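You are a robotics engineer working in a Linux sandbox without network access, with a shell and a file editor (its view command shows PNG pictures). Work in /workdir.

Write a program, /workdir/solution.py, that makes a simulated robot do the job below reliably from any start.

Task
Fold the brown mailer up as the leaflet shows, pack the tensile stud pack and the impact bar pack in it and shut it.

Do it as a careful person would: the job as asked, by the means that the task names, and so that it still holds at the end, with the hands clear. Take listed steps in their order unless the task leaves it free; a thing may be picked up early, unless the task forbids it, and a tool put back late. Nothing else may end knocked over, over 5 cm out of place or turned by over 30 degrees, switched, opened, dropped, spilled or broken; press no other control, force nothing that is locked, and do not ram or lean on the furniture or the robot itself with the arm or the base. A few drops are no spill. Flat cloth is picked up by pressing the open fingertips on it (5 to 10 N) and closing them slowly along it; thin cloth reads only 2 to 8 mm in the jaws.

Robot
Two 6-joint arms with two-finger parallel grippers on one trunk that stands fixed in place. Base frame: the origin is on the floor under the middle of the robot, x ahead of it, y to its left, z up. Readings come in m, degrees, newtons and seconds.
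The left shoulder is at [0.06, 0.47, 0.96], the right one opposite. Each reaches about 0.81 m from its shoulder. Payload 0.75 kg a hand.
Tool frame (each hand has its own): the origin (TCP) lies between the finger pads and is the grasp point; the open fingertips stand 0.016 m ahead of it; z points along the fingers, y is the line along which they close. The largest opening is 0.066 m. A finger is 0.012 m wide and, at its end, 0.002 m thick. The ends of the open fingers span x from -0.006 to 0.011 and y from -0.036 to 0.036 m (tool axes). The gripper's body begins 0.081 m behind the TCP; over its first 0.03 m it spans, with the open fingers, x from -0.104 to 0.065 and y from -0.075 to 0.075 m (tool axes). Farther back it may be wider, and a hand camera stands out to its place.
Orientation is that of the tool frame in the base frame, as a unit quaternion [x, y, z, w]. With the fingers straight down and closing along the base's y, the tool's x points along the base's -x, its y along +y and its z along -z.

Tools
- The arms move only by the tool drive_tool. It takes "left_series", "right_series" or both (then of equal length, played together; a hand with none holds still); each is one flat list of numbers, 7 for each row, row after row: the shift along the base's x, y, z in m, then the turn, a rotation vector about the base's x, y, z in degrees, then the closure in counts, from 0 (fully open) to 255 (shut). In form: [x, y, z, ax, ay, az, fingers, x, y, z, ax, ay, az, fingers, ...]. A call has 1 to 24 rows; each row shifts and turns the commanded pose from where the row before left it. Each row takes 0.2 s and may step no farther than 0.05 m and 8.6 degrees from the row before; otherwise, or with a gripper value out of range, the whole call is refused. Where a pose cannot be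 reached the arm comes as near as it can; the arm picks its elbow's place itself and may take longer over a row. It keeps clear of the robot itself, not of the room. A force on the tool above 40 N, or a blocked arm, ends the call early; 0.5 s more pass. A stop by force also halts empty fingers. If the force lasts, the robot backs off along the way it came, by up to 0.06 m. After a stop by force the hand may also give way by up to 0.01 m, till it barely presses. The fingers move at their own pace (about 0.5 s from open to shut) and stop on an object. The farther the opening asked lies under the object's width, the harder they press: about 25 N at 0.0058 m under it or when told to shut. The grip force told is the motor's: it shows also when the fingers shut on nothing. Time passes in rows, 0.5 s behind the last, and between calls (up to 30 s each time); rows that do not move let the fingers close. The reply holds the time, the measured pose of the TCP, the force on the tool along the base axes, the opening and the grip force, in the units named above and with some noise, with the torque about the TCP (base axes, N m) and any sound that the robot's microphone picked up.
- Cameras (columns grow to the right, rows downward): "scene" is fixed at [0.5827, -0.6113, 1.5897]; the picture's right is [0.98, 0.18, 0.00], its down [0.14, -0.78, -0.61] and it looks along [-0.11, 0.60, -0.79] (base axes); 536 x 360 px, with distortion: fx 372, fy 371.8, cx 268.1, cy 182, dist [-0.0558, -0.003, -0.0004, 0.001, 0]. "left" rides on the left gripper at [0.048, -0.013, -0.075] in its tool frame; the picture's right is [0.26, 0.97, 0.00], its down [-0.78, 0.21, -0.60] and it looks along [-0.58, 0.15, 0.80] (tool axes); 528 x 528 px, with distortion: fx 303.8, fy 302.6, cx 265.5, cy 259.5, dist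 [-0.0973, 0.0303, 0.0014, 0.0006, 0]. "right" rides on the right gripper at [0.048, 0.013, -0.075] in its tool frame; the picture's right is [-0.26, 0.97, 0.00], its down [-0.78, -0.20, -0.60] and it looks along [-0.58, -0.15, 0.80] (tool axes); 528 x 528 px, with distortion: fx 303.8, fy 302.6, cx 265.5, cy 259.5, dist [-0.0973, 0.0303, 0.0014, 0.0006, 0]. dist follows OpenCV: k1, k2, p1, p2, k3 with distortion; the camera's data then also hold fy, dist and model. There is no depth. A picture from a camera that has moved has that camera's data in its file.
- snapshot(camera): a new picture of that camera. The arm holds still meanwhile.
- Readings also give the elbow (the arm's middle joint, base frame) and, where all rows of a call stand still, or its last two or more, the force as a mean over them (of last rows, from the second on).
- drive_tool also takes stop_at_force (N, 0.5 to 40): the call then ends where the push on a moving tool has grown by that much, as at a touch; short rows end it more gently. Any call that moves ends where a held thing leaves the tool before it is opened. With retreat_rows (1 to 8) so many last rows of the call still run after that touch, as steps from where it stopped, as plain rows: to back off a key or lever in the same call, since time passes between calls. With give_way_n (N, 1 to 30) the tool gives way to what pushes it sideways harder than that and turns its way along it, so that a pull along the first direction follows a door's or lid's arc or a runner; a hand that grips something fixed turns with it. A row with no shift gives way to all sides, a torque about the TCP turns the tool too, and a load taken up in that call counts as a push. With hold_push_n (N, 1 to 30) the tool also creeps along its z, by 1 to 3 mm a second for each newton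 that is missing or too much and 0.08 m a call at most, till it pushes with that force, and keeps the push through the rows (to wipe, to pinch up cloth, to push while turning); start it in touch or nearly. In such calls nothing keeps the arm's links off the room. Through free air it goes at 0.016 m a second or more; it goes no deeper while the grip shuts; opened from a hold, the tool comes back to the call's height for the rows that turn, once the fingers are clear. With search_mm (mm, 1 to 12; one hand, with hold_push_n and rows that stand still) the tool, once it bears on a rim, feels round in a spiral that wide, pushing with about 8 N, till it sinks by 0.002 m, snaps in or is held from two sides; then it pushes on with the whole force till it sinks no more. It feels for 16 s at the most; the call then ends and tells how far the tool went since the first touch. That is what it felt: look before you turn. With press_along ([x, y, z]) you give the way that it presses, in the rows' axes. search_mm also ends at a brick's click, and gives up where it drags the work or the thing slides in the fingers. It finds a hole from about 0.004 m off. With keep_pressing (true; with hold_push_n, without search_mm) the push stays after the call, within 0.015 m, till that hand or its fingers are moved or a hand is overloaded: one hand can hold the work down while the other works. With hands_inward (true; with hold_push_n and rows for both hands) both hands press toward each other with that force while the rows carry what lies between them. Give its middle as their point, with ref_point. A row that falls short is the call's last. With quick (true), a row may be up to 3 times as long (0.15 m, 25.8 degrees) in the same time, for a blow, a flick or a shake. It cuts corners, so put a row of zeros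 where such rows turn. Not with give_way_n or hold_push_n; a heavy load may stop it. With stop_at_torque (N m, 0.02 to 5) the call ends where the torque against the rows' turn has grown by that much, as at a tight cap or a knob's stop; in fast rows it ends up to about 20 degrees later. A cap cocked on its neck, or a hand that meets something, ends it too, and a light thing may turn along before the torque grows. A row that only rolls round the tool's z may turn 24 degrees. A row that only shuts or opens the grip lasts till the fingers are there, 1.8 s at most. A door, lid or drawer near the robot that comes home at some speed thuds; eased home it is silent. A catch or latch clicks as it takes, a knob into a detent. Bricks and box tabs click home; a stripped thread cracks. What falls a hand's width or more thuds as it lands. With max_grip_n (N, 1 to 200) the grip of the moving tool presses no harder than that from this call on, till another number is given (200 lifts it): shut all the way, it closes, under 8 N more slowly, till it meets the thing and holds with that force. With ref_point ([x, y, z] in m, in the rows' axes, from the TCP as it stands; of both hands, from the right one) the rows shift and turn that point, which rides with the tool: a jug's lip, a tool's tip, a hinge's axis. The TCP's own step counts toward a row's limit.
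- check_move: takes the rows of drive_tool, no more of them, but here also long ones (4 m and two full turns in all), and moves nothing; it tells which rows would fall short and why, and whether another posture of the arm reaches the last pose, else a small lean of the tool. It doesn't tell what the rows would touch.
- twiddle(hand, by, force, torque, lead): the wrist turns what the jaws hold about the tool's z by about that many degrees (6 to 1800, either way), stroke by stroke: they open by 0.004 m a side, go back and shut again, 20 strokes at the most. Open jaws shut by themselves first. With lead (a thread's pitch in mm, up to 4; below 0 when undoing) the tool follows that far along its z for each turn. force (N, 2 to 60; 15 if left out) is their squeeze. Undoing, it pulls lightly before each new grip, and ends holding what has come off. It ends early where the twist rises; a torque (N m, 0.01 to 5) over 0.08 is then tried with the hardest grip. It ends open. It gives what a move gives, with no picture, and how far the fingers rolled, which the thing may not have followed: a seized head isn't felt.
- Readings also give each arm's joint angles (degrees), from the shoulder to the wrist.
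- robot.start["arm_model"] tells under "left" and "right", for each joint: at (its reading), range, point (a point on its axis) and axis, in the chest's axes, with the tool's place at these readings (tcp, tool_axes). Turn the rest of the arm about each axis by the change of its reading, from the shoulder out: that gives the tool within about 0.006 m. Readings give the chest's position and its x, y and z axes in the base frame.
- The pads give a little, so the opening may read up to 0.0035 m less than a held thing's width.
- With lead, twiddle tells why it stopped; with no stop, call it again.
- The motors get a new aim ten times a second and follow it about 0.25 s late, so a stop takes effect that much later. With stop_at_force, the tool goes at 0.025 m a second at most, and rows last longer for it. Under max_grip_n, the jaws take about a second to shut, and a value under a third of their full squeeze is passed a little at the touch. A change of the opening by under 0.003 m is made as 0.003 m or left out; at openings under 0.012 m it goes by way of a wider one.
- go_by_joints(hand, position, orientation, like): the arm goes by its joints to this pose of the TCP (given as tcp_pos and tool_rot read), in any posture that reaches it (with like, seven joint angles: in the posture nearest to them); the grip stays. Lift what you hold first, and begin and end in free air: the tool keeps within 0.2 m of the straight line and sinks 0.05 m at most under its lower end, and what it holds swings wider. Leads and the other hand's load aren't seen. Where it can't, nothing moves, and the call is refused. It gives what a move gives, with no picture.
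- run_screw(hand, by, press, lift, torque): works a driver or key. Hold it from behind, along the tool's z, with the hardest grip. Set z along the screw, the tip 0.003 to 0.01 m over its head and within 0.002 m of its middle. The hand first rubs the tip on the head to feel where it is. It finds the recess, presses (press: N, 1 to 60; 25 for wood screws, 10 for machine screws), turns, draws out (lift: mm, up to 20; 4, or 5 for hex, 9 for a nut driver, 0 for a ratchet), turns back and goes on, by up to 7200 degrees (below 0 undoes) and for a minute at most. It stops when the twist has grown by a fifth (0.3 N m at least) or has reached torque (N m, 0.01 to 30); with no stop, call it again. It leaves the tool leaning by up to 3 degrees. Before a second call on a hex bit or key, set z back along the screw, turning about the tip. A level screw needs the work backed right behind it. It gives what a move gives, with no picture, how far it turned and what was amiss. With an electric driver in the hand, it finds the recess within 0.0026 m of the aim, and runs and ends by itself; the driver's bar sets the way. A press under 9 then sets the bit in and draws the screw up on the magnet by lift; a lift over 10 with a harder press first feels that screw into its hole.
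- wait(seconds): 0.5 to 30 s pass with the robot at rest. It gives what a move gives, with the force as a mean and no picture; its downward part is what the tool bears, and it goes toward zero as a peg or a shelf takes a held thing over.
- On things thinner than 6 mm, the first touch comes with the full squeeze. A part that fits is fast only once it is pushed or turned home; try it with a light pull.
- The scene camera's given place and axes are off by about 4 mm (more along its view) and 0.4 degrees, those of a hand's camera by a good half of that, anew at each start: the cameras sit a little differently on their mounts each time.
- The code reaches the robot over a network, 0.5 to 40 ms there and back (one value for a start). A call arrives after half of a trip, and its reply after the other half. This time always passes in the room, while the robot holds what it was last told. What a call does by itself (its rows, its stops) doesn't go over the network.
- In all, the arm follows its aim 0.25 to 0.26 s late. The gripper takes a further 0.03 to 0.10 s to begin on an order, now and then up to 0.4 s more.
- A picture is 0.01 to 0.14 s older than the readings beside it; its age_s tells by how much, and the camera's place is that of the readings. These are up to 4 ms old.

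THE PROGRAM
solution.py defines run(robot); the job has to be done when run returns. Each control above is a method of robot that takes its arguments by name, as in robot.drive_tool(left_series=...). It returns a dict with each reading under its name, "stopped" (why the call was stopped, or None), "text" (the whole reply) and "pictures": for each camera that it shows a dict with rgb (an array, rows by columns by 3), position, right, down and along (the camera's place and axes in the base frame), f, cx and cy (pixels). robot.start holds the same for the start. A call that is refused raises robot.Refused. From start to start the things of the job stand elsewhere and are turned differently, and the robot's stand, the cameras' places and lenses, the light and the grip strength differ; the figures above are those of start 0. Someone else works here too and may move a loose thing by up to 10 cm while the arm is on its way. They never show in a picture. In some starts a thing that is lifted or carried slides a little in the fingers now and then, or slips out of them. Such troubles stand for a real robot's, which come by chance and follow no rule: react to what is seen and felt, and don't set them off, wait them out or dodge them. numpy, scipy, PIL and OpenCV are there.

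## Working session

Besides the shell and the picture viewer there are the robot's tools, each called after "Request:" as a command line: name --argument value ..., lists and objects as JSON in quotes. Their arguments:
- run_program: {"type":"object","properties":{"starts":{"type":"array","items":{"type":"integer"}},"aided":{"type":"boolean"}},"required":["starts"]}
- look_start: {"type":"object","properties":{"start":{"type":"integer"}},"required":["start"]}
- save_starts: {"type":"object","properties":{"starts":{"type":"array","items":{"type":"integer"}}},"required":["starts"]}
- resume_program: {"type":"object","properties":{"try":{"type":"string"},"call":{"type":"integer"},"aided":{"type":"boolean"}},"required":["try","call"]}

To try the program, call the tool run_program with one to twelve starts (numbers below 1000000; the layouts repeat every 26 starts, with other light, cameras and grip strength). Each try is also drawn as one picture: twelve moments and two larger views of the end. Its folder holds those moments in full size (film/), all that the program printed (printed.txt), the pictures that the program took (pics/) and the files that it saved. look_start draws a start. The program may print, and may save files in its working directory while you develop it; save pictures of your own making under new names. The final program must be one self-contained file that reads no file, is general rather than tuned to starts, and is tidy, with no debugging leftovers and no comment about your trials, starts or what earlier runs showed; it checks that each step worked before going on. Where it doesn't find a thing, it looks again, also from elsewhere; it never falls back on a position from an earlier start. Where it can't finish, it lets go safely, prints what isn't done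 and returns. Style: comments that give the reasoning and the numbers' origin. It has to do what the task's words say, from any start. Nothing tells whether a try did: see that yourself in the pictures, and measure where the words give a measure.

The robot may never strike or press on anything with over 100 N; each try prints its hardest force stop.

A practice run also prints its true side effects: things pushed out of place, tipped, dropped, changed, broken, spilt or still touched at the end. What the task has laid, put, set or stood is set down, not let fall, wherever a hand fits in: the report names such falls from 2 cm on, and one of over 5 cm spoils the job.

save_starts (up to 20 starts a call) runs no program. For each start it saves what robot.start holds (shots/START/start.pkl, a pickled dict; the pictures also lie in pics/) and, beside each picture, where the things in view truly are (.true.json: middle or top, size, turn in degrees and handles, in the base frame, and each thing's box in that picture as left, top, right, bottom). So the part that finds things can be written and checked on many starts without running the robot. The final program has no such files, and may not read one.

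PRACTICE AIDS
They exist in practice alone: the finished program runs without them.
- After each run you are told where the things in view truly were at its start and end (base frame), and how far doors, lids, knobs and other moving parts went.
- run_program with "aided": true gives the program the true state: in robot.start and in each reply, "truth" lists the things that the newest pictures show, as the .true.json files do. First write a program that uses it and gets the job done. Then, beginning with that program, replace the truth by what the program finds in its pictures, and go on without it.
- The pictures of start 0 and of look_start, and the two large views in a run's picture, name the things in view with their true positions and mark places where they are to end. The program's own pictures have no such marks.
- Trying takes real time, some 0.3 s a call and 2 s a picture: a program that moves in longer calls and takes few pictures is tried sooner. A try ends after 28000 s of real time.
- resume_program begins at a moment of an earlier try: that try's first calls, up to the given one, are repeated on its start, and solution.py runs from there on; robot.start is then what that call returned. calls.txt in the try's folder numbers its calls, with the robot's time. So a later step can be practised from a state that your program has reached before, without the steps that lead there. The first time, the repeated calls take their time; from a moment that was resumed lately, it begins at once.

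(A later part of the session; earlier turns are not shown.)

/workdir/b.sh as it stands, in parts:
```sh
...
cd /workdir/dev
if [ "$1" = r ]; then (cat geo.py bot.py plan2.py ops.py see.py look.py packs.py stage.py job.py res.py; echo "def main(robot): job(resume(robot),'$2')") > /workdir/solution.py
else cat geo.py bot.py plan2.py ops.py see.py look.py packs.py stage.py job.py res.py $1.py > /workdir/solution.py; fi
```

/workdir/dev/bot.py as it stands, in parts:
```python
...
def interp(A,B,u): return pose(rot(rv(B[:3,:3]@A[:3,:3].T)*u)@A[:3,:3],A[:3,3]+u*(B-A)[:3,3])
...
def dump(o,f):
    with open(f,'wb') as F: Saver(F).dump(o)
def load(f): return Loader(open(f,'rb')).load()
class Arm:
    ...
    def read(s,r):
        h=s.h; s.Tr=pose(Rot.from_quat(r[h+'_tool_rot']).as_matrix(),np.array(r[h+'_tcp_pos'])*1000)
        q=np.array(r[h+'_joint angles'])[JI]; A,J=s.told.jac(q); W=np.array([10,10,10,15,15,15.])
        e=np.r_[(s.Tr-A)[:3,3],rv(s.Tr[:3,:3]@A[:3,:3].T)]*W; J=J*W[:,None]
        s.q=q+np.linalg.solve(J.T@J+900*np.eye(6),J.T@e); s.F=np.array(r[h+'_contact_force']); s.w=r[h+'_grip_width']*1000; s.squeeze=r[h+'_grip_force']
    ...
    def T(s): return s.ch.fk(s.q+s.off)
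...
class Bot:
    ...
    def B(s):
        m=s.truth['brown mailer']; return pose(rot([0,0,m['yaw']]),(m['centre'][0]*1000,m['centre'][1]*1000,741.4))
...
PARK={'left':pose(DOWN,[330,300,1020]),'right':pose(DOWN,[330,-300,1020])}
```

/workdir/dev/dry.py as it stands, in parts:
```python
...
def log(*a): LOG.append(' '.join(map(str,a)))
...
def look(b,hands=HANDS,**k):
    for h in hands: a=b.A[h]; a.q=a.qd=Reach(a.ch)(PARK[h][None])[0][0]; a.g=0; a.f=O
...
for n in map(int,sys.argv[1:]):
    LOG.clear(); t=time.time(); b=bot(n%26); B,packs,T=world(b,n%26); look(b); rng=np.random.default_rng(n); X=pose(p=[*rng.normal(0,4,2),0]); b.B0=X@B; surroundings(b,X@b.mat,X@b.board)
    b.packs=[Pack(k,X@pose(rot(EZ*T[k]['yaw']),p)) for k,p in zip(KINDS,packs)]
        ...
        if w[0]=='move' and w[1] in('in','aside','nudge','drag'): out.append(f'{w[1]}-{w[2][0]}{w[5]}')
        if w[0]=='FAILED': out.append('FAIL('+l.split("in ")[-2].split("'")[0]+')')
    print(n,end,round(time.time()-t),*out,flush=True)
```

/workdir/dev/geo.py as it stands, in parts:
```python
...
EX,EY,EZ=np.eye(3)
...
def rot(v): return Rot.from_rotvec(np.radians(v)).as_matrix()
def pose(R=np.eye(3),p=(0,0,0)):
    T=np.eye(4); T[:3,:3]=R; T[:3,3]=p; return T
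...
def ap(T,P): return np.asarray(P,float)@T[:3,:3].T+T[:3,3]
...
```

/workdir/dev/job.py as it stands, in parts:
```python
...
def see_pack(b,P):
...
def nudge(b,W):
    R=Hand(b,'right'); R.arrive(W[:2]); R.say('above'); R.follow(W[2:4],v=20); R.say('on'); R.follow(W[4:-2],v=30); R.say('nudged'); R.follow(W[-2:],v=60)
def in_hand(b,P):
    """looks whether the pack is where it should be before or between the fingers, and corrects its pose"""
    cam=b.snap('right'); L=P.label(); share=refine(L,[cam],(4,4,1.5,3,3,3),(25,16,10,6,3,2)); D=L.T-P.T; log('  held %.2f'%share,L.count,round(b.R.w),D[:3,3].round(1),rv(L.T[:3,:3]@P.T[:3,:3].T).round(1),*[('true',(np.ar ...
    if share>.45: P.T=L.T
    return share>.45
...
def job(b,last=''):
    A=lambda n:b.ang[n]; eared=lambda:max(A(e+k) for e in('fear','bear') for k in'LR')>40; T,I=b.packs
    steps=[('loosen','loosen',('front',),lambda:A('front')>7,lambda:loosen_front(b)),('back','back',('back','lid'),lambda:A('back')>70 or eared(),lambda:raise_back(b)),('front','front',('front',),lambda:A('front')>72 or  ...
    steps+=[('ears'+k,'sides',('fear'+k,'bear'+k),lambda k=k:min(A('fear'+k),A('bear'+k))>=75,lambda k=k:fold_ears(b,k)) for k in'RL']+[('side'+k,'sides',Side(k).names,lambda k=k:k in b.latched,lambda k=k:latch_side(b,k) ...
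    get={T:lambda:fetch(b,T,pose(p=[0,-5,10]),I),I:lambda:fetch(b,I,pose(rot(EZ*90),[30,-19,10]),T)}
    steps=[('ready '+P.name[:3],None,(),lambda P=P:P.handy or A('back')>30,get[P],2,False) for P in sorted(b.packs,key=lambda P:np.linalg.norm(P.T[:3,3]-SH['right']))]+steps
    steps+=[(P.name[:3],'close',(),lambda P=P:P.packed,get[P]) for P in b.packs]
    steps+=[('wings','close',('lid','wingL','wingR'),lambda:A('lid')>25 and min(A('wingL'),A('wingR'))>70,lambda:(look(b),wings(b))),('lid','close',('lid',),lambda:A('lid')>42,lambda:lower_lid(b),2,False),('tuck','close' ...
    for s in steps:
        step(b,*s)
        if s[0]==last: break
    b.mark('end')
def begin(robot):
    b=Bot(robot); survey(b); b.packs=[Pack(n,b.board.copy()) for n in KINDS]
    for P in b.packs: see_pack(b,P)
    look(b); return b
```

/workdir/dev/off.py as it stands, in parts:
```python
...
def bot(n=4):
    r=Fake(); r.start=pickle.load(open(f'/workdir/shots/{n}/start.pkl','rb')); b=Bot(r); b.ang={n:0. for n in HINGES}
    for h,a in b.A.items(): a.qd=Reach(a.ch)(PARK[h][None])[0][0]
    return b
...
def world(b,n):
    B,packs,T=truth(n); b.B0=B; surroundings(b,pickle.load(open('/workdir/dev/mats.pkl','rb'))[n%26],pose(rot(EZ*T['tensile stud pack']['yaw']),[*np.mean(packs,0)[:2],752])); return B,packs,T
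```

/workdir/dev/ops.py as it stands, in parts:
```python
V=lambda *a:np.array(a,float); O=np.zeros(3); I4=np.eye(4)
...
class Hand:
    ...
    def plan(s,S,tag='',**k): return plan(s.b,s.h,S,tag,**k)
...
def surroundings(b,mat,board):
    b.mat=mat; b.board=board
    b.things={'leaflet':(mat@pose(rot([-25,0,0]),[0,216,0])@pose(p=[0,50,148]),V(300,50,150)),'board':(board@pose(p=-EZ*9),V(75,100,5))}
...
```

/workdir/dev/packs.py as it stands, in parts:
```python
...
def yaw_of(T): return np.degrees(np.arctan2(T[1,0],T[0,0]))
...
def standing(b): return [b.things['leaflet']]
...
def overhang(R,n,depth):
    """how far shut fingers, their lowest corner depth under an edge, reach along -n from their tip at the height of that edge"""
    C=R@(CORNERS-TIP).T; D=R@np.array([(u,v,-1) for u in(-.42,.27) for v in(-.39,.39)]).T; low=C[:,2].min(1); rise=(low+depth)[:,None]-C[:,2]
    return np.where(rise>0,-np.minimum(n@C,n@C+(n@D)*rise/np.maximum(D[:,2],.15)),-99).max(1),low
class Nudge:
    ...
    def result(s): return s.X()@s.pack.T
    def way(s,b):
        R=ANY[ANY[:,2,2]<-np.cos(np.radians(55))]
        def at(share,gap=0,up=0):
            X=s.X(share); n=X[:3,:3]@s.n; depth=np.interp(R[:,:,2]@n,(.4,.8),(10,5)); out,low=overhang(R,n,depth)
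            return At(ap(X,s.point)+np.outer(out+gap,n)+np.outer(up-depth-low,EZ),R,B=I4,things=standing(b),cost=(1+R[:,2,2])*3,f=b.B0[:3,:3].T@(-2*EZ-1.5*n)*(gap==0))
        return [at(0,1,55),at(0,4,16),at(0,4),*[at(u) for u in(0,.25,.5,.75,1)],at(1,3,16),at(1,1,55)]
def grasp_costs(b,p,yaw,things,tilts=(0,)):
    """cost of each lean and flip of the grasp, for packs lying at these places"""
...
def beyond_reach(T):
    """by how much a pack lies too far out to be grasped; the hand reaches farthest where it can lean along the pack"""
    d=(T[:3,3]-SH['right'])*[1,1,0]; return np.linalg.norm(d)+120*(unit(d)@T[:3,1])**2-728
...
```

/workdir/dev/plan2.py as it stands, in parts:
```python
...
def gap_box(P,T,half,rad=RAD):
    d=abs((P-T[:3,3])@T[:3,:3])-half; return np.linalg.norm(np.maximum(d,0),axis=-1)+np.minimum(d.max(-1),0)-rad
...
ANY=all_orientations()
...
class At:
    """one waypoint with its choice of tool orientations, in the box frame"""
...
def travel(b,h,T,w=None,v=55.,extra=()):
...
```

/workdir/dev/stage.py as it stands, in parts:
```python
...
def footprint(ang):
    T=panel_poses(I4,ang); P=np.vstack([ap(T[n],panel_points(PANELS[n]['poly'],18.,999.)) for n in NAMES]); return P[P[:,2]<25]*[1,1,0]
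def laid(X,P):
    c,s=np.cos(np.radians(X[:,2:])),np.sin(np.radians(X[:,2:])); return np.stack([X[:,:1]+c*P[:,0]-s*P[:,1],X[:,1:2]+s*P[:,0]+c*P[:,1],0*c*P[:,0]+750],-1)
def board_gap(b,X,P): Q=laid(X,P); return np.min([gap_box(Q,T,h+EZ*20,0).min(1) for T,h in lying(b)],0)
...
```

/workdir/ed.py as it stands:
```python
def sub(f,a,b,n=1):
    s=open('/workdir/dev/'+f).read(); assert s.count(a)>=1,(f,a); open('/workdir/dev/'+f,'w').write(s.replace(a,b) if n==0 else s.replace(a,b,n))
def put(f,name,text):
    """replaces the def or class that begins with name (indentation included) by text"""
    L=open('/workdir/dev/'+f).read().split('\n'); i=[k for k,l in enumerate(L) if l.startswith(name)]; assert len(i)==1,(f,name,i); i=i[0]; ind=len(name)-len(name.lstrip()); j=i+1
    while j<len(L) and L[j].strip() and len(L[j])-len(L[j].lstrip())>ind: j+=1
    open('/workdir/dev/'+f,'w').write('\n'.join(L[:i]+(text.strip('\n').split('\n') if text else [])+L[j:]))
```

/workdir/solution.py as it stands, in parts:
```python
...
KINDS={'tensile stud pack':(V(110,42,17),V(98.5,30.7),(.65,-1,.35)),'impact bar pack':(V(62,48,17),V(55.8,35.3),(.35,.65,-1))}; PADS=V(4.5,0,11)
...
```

View /workdir/view/m.png

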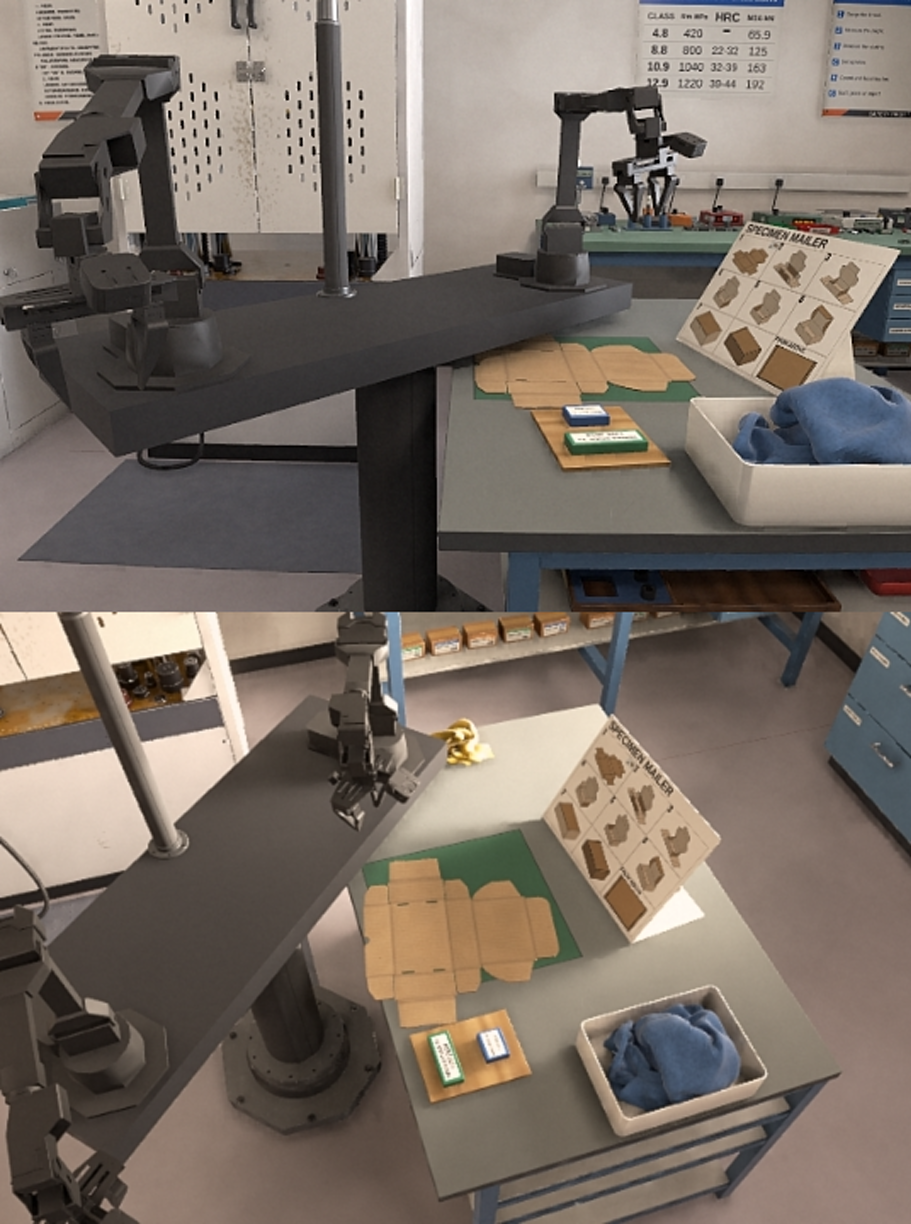

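```bash
cd /workdir && export OMP_NUM_THREADS=1 && cat > /tmp/g.py <<'E'
exec(open('/workdir/dev/off.py').read())
for n in range(26):
    b=bot(n); B,packs,T=world(b,n); out=[]
    for X,ang in (((350,150,-55),dict(back=83,lid=-12,front=20)),((355,65,-88),dict(back=83,lid=-12,front=85)),((372,51,-85),{**dict.fromkeys(HINGES,90.),'lid':-20.,'tuck':0.,'wingL':0.,'wingR':0.})):
        out.append(round(board_gap(b,V(*X)[None],footprint(ang))[0]))
    print(n,'box',B[:2,3].round(),round(yaw_of(B)),'mat',b.mat[:2,3].round(),'board',b.board[:2,3].round(),round(yaw_of(b.board)),out,[round(beyond_reach(pose(rot(EZ*T[k]['yaw']),p))) for k,p in zip(KINDS,packs)])
E
python /tmp/g.py
```

```text
0 box [348. 115.] -66 mat [428. 148.] board [ 634. -186.] 173 [92, 142, 133] [-84, -18]
1 box [301. 149.] -55 mat [358. 219.] board [ 562. -108.] 150 [13, 28, 61] [-55, 38]
2 box [339. 100.] -67 mat [393. 178.] board [ 572. -146.] 138 [59, 34, 90] [-58, 37]
3 box [346. 182.] -46 mat [391. 252.] board [558. -57.] 135 [-10, 11, 17] [-10, 85]
4 box [371.  27.] -53 mat [396. 112.] board [ 634. -194.] -17 [103, 141, 151] [3, -74]
5 box [304. 164.] -47 mat [358. 218.] board [568. -72.] -97 [-18, 41, 28] [18, -62]
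6 box [348.  91.] -61 mat [396. 178.] board [624. -80.] -123 [29, 75, 73] [1, -47]
7 box [298. 138.] -23 mat [359. 219.] board [584. -90.] -166 [-8, 68, 48] [-86, -39]
8 box [317.  75.] -27 mat [394. 115.] board [ 631. -207.] 89 [113, 113, 126] [-48, 44]
9 box [370.  32.] -33 mat [464. 112.] board [ 663. -226.] -24 [153, 177, 201] [25, -55]
10 box [340.  20.] -8 mat [390. 110.] board [ 638. -173.] 65 [84, 106, 132] [-69, 4]
11 box [355. 146.] -78 mat [398. 247.] board [604. -99.] -69 [31, 61, 47] [92, -4]
12 box [276.  62.] -38 mat [353. 145.] board [ 595. -156.] -107 [44, 68, 78] [-13, -91]
13 box [283.  95.] -68 mat [325. 173.] board [ 523. -171.] 26 [37, -2, 51] [-164, -180]
14 box [352.  89.] -40 mat [396. 185.] board [ 636. -124.] 30 [61, 97, 85] [-52, -54]
15 box [338.  52.] -27 mat [392. 112.] board [ 591. -210.] 70 [87, 81, 102] [-119, -38]
16 box [270. 146.] -34 mat [322. 252.] board [516. -54.] 135 [-18, -18, -14] [-40, 57]
17 box [334. 153.] -71 mat [396. 246.] board [607. -86.] -127 [19, 57, 57] [-27, -66]
18 box [246. 156.] -45 mat [282. 218.] board [522. -42.] -127 [-18, -14, -18] [-80, -103]
19 box [299.  62.] -43 mat [388. 111.] board [ 615. -207.] -167 [102, 100, 114] [-120, -92]
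20 box [328. 115.] -16 mat [395. 185.] board [ 558. -142.] 137 [48, 19, 77] [-65, 30]
21 box [369. 101.] -62 mat [396. 185.] board [ 644. -125.] -142 [74, 99, 95] [-37, -53]
22 box [355.  45.] -29 mat [421. 142.] board [ 636. -160.] -78 [89, 101, 103] [84, -11]
23 box [328.  38.] -22 mat [391. 112.] board [ 623. -168.] 63 [72, 88, 117] [-83, -14]
24 box [301. 231.] -28 mat [355. 290.] board [534. -15.] -26 [-18, 2, -6] [82, -13]
25 box [380. 102.] -56 mat [431. 213.] board [ 606. -104.] 135 [57, 63, 84] [-3, 93]
```

```bash
cd /workdir && export OMP_NUM_THREADS=1 && (timeout 560 python dev/dry.py 16 3 13 > /tmp/a1.txt 2>&1 &) ; timeout 560 python dev/dry.py 24 7 1; sleep 20; cat /tmp/a1.txt; for n in 16 24; do echo; grep -E 'position|shun|sweep|FAIL' /tmp/dry/$n.txt | head -30; done; ls -d runs/*start{16,42,68,94,120,24,50,76,102,128} 2>/dev/null | tail
```

```text
24 ok 86 aside-i7 in-i3 nudge-t49 aside-t4 in-t28 roll:left:169 roll:left:177 in-t32 in-i7
7 ok 91 in-t44 aside-i8 in-i1 roll:left:72 in-t45 in-i5
1 ok 87 aside-t1 in-t29 nudge-i20 aside-i9 in-i7 roll:left:67 in-t29 in-i8
16 ok 85 aside-t2 in-t29 nudge-i18 aside-i1 in-i7 roll:left:171 roll:left:178 in-t40 in-i7
3 ok 99 aside-t13 in-t29 nudge-i62 aside-i3 in-i8 roll:left:69 in-t34 in-i8
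13 ok 81 in-i7 aside-t0 in-t41 roll:left:172 roll:left:186 in-t34 in-i5

position loosen [(265, 155, -42)]
position front [(335, 215, -70)]
front sweep 49 55 [-25.  12.   2.]
position sides [(325, 165, -90), (335, 125, -94)]
position sides [(335, 125, -94)]
position close [(355, 75, -86)]

position loosen [(285, 215, -38)]
position front [(335, 225, -70)]
front sweep 53 55 [-25.  28.   2.]
position sides [(335, 185, -78), (345, 115, -90)]
position sides [(345, 115, -90)]
position close [(365, 65, -90)]
runs/092_start42
runs/092_start50
runs/107_start94
```

```bash
cd /workdir; grep -E 'plan roll|position|plan lift|plan brace' /tmp/dry/13.txt /tmp/dry/16.txt /tmp/dry/7.txt; for n in $(seq 0 25); do for k in 0 1 2 3 4; do s=$((n+26*k)); for d in runs/*_start$s; do [ -f $d/log.txt ] && grep -h '^mat' $d/log.txt | tail -1 | sed "s/^/$n: /"; done; done | tail -1; done
```

```text
/tmp/dry/13.txt:position loosen [(255, 65, -50)]
/tmp/dry/13.txt:position front [(345, 115, -62)]
/tmp/dry/13.txt:position sides [(345, 115, -86)]
/tmp/dry/13.txt:plan lift right 2 {}
/tmp/dry/13.txt:plan lift right 2 {}
/tmp/dry/13.txt:plan brace left 18 {'body': 7}
/tmp/dry/13.txt:plan roll right 24 {'body': 6}
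/tmp/dry/13.txt:plan lift left 4 {'limit': 7}
/tmp/dry/13.txt:plan roll left 172 {'wrist': 3, 'body': -2}
/tmp/dry/13.txt:plan lift left 4 {'wrist': 11}
/tmp/dry/13.txt:plan roll left 186 {'wrist': 3, 'hands': 4, 'body': 0}
/tmp/dry/13.txt:position close [(365, 55, -86)]
/tmp/dry/16.txt:position loosen [(265, 155, -42)]
/tmp/dry/16.txt:position front [(335, 215, -70)]
/tmp/dry/16.txt:position sides [(325, 165, -90), (335, 125, -94)]
/tmp/dry/16.txt:position sides [(335, 125, -94)]
/tmp/dry/16.txt:plan lift right 4 {}
/tmp/dry/16.txt:plan lift right 4 {}
/tmp/dry/16.txt:plan brace left 18 {'body': 7}
/tmp/dry/16.txt:plan roll right 28 {'wrist': 11, 'body': 6}
/tmp/dry/16.txt:plan lift left 1 {}
/tmp/dry/16.txt:plan roll left 171 {'wrist': 1, 'body': -2}
/tmp/dry/16.txt:plan lift left 1 {}
/tmp/dry/16.txt:plan roll left 178 {'wrist': 1, 'hands': 7, 'body': 0}
/tmp/dry/16.txt:position close [(355, 75, -86)]
/tmp/dry/7.txt:position front [(345, 185, -62)]
/tmp/dry/7.txt:position sides [(345, 175, -70), (365, 65, -86)]
/tmp/dry/7.txt:position sides [(365, 65, -86)]
/tmp/dry/7.txt:plan lift right 2 {}
/tmp/dry/7.txt:plan lift right 2 {}
/tmp/dry/7.txt:plan brace left 18 {'body': 7}
/tmp/dry/7.txt:plan roll right 28 {'wrist': 10, 'body': 6}
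/tmp/dry/7.txt:plan lift left 3 {'body': 14}
/tmp/dry/7.txt:plan roll left 58 {'wrist': 1, 'body': 3}
/tmp/dry/7.txt:plan lift left 3 {'body': 15}
/tmp/dry/7.txt:plan roll left 72 {'wrist': 2, 'hands': 4, 'body': 5}
0: mat [421. 148.] -45 board 1.00 [ 631. -185.] 174
1: mat [357. 216.] -45 board 0.97 [ 564. -113.] 150
2: mat [391. 177.] -45 board 0.99 [ 569. -155.] 137
3: mat [388. 256.] -45 board 0.99 [557. -56.] 135
4: mat [387. 105.] -45 board 1.00 [ 626. -195.] 163
5: mat [352. 218.] -45 board 0.98 [566. -75.] 83
6: mat [394. 179.] -45 board 1.00 [626. -81.] 58
7: mat [352. 219.] -45 board 0.96 [583. -92.] 14
8: mat [391. 117.] -45 board 0.93 [ 626. -214.] 89
9: mat [466. 108.] -45 board 1.00 [ 668. -233.] 156
10: mat [393. 109.] -45 board 0.92 [ 639. -179.] 66
11: mat [399. 246.] -45 board 0.95 [ 607. -102.] 112
12: mat [355. 145.] -45 board 0.93 [ 593. -162.] 72
13: mat [325. 181.] -44 board 1.00 [ 529. -170.] 26
14: mat [388. 180.] -45 board 0.97 [ 635. -129.] 30
15: mat [389. 107.] -45 board 0.98 [ 585. -214.] 70
16: mat [325. 251.] -45 board 0.76 [529. -64.] 136
17: mat [397. 246.] -45 board 0.80 [609. -90.] 53
18: mat [285. 221.] -45 board 0.90 [534. -45.] 53
19: mat [393. 114.] -45 board 0.89 [ 617. -207.] 13
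20: mat [390. 185.] -44 board 1.00 [ 563. -139.] 138
21: mat [394. 175.] -45 board 1.00 [ 640. -130.] 38
22: mat [421. 143.] -45 board 1.00 [ 630. -167.] 101
23: mat [395. 111.] -45 board 0.96 [ 629. -173.] 63
24: mat [362. 287.] -45 board 0.96 [540. -19.] 153
25: mat [427. 219.] -44 board 0.90 [ 610. -101.] 137
```

```bash
cd /workdir && export OMP_NUM_THREADS=1 && python - <<'E'
exec(open('/workdir/ed.py').read())
import re,glob,pickle
B={}
for f in sorted(glob.glob('runs/*_start*/log.txt')):
    n=int(f.split('start')[1].split('/')[0])%26
    m=re.findall(r'^mat .*board [\d.]+ \[\s*([-\d.]+)\s+([-\d.]+)\] (-?\d+)',open(f).read(),re.M)
    if m: B[n]=tuple(map(float,m[-1]))
pickle.dump(B,open('dev/boards.pkl','wb'))
sub('off.py',"pose(rot(EZ*T['tensile stud pack']['yaw']),[*np.mean(packs,0)[:2],752]))","(lambda x,y,a:pose(rot(EZ*a),[x,y,752]))(*pickle.load(open('/workdir/dev/boards.pkl','rb'))[n%26])); b.board0=b.board")
sub('packs.py','''    def way(s,b):
        R=ANY[ANY[:,2,2]<-np.cos(np.radians(55))]
        def at(share,gap=0,up=0):
            X=s.X(share); n=X[:3,:3]@s.n; depth=np.interp(R[:,:,2]@n,(.4,.8),(10,5)); out,low=overhang(R,n,depth)
            return At(ap(X,s.point)+np.outer(out+gap,n)+np.outer(up-depth-low,EZ),R,B=I4,things=standing(b),cost=(1+R[:,2,2])*3,f=b.B0[:3,:3].T@(-2*EZ-1.5*n)*(gap==0))
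        return [at(0,1,55),at(0,4,16),at(0,4),*[at(u) for u in(0,.25,.5,.75,1)],at(1,3,16),at(1,1,55)]
''','''    def way(s,b): return push_way(b,s.point,s.n,s.X,10,2)
def push_way(b,point,normal,motion,deepest,down):
    R=ANY[ANY[:,2,2]<-np.cos(np.radians(62))]
    def at(share,gap=0,up=0):
        X=motion(share); n=X[:3,:3]@normal; depth=np.interp(R[:,:,2]@n,(.4,.8),(deepest,5)); out,low=overhang(R,n,depth)
        return At(ap(X,point)+np.outer(out+gap,n)+np.outer(up-depth-low,EZ),R,B=I4,things=standing(b),cost=(1+R[:,2,2])*3,f=b.B0[:3,:3].T@(-down*EZ-1.5*n)*(gap==0))
    return [at(0,1,55),at(0,4,16),at(0,4),*[at(u) for u in(0,.25,.5,.75,1)],at(1,3,16),at(1,1,55)]
''')
sub('job.py','def in_hand(b,P):','''def folding_room(board): return gap_box(laid(V((345,185,-62),(360,70,-86)),footprint(dict(back=85,front=85))),board,V(75,100,99),0).min()
def make_room(b):
    """slides the board aside, by well under the 5 cm that it may end out of place"""
    far=37-np.linalg.norm((b.board-b.board0)[:2,3]); n,half=max(((b.board[:3,k]*s,(75,100)[k]) for k in(0,1) for s in(1,-1)),key=lambda o:folding_room(pose(p=-o[0]*far)@b.board))
    X=lambda u:pose(p=-n*far*u); travel(b,'left',PARK['left'])
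    nudge(b,plan(b,'right',push_way(b,b.board[:3,3]+n*half-EZ*4,n,X,5.5,0),'board',turn=15,extra=[P.cloud for P in b.packs])); surroundings(b,b.mat,X(1)@b.board)
    for P in b.packs: P.T=X(1)@P.T; see_pack(b,P)
    look(b,slack=40); log('room',round(folding_room(b.board)),(b.board-b.board0)[:2,3].round())
def in_hand(b,P):''')
sub('job.py',"    steps+=[(P.name[:3],'close'","    steps.insert(0,('room',None,(),lambda:A('back')>30 or folding_room(b.board)>0 or np.linalg.norm((b.board-b.board0)[:2,3])>22,lambda:make_room(b),2,False))\n    steps+=[(P.name[:3],'close'")
sub('job.py',"    look(b); return b","    b.board0=b.board; look(b); return b")
sub('dry.py',"surroundings(b,X@b.mat,X@b.board)","surroundings(b,X@b.mat,X@b.board); b.board0=b.board")
sub('dry.py',"        if w[0]=='FAILED'","        if w[0]=='room': out.append('room'+w[1])\n        if w[0]=='FAILED'")
E
cat > /tmp/g.py <<'E'
exec(open('/workdir/dev/off.py').read())
for n in range(26):
    b=bot(n); B,packs,T=world(b,n); print(n,round(folding_room(b.board)),end='; ')
E
python /tmp/g.py; echo; (timeout 500 python dev/dry.py 16 3 13 > /tmp/a1.txt 2>&1 &) ; timeout 500 python dev/dry.py 18 24 25; sleep 15; cat /tmp/a1.txt; grep -E 'position|shun|sweep|FAIL|board|room' /tmp/dry/18.txt
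```

```text
0 116; 1 22; 2 31; 3 1; 4 125; 5 -2; 6 59; 7 21; 8 95; 9 176; 10 102; 11 53; 12 58; 13 -10; 14 86; 15 67; 16 -19; 17 51; 18 -35; 19 90; 20 17; 21 87; 22 86; 23 87; 24 -23; 25 56; 
18 ok 90 board:right:89 room3 aside-i1 in-i7 aside-t1 in-t29 roll:left:72 in-t35 in-i8
24 ok 91 room19 aside-i10 in-i5 nudge-t75 aside-t16 in-t41 roll:left:72 in-t48 in-i8
25 ok 78 aside-t21 in-t31 nudge-i180 aside-i4 in-i8 roll:left:61 in-t33 in-i8
16 ok 94 room1 aside-t1 in-t29 nudge-i19 aside-i1 in-i8 roll:left:69 in-t29 in-i8
3 ok 92 aside-t16 in-t29 nudge-i62 aside-i4 in-i7 roll:left:69 in-t32 in-i7
13 ok 85 room28 in-i7 aside-t0 in-t38 roll:left:71 in-t35 in-i7
===== room 0
plan board right 89 {'finger': -5}
room 3 [ 30. -22.]
DONE room {'front': 0, 'back': 0, 'lid': 0}
position loosen [(255, 75, -58), (255, 25, -50)]
position loosen [(255, 25, -50)]
position front [(265, 95, -62), (345, 205, -66)]
position front [(345, 205, -66)]
front sweep 40 55 [-5. 28.  3.]
position sides [(335, 125, -86), (355, 65, -90)]
position sides [(365, 65, -86)]
```

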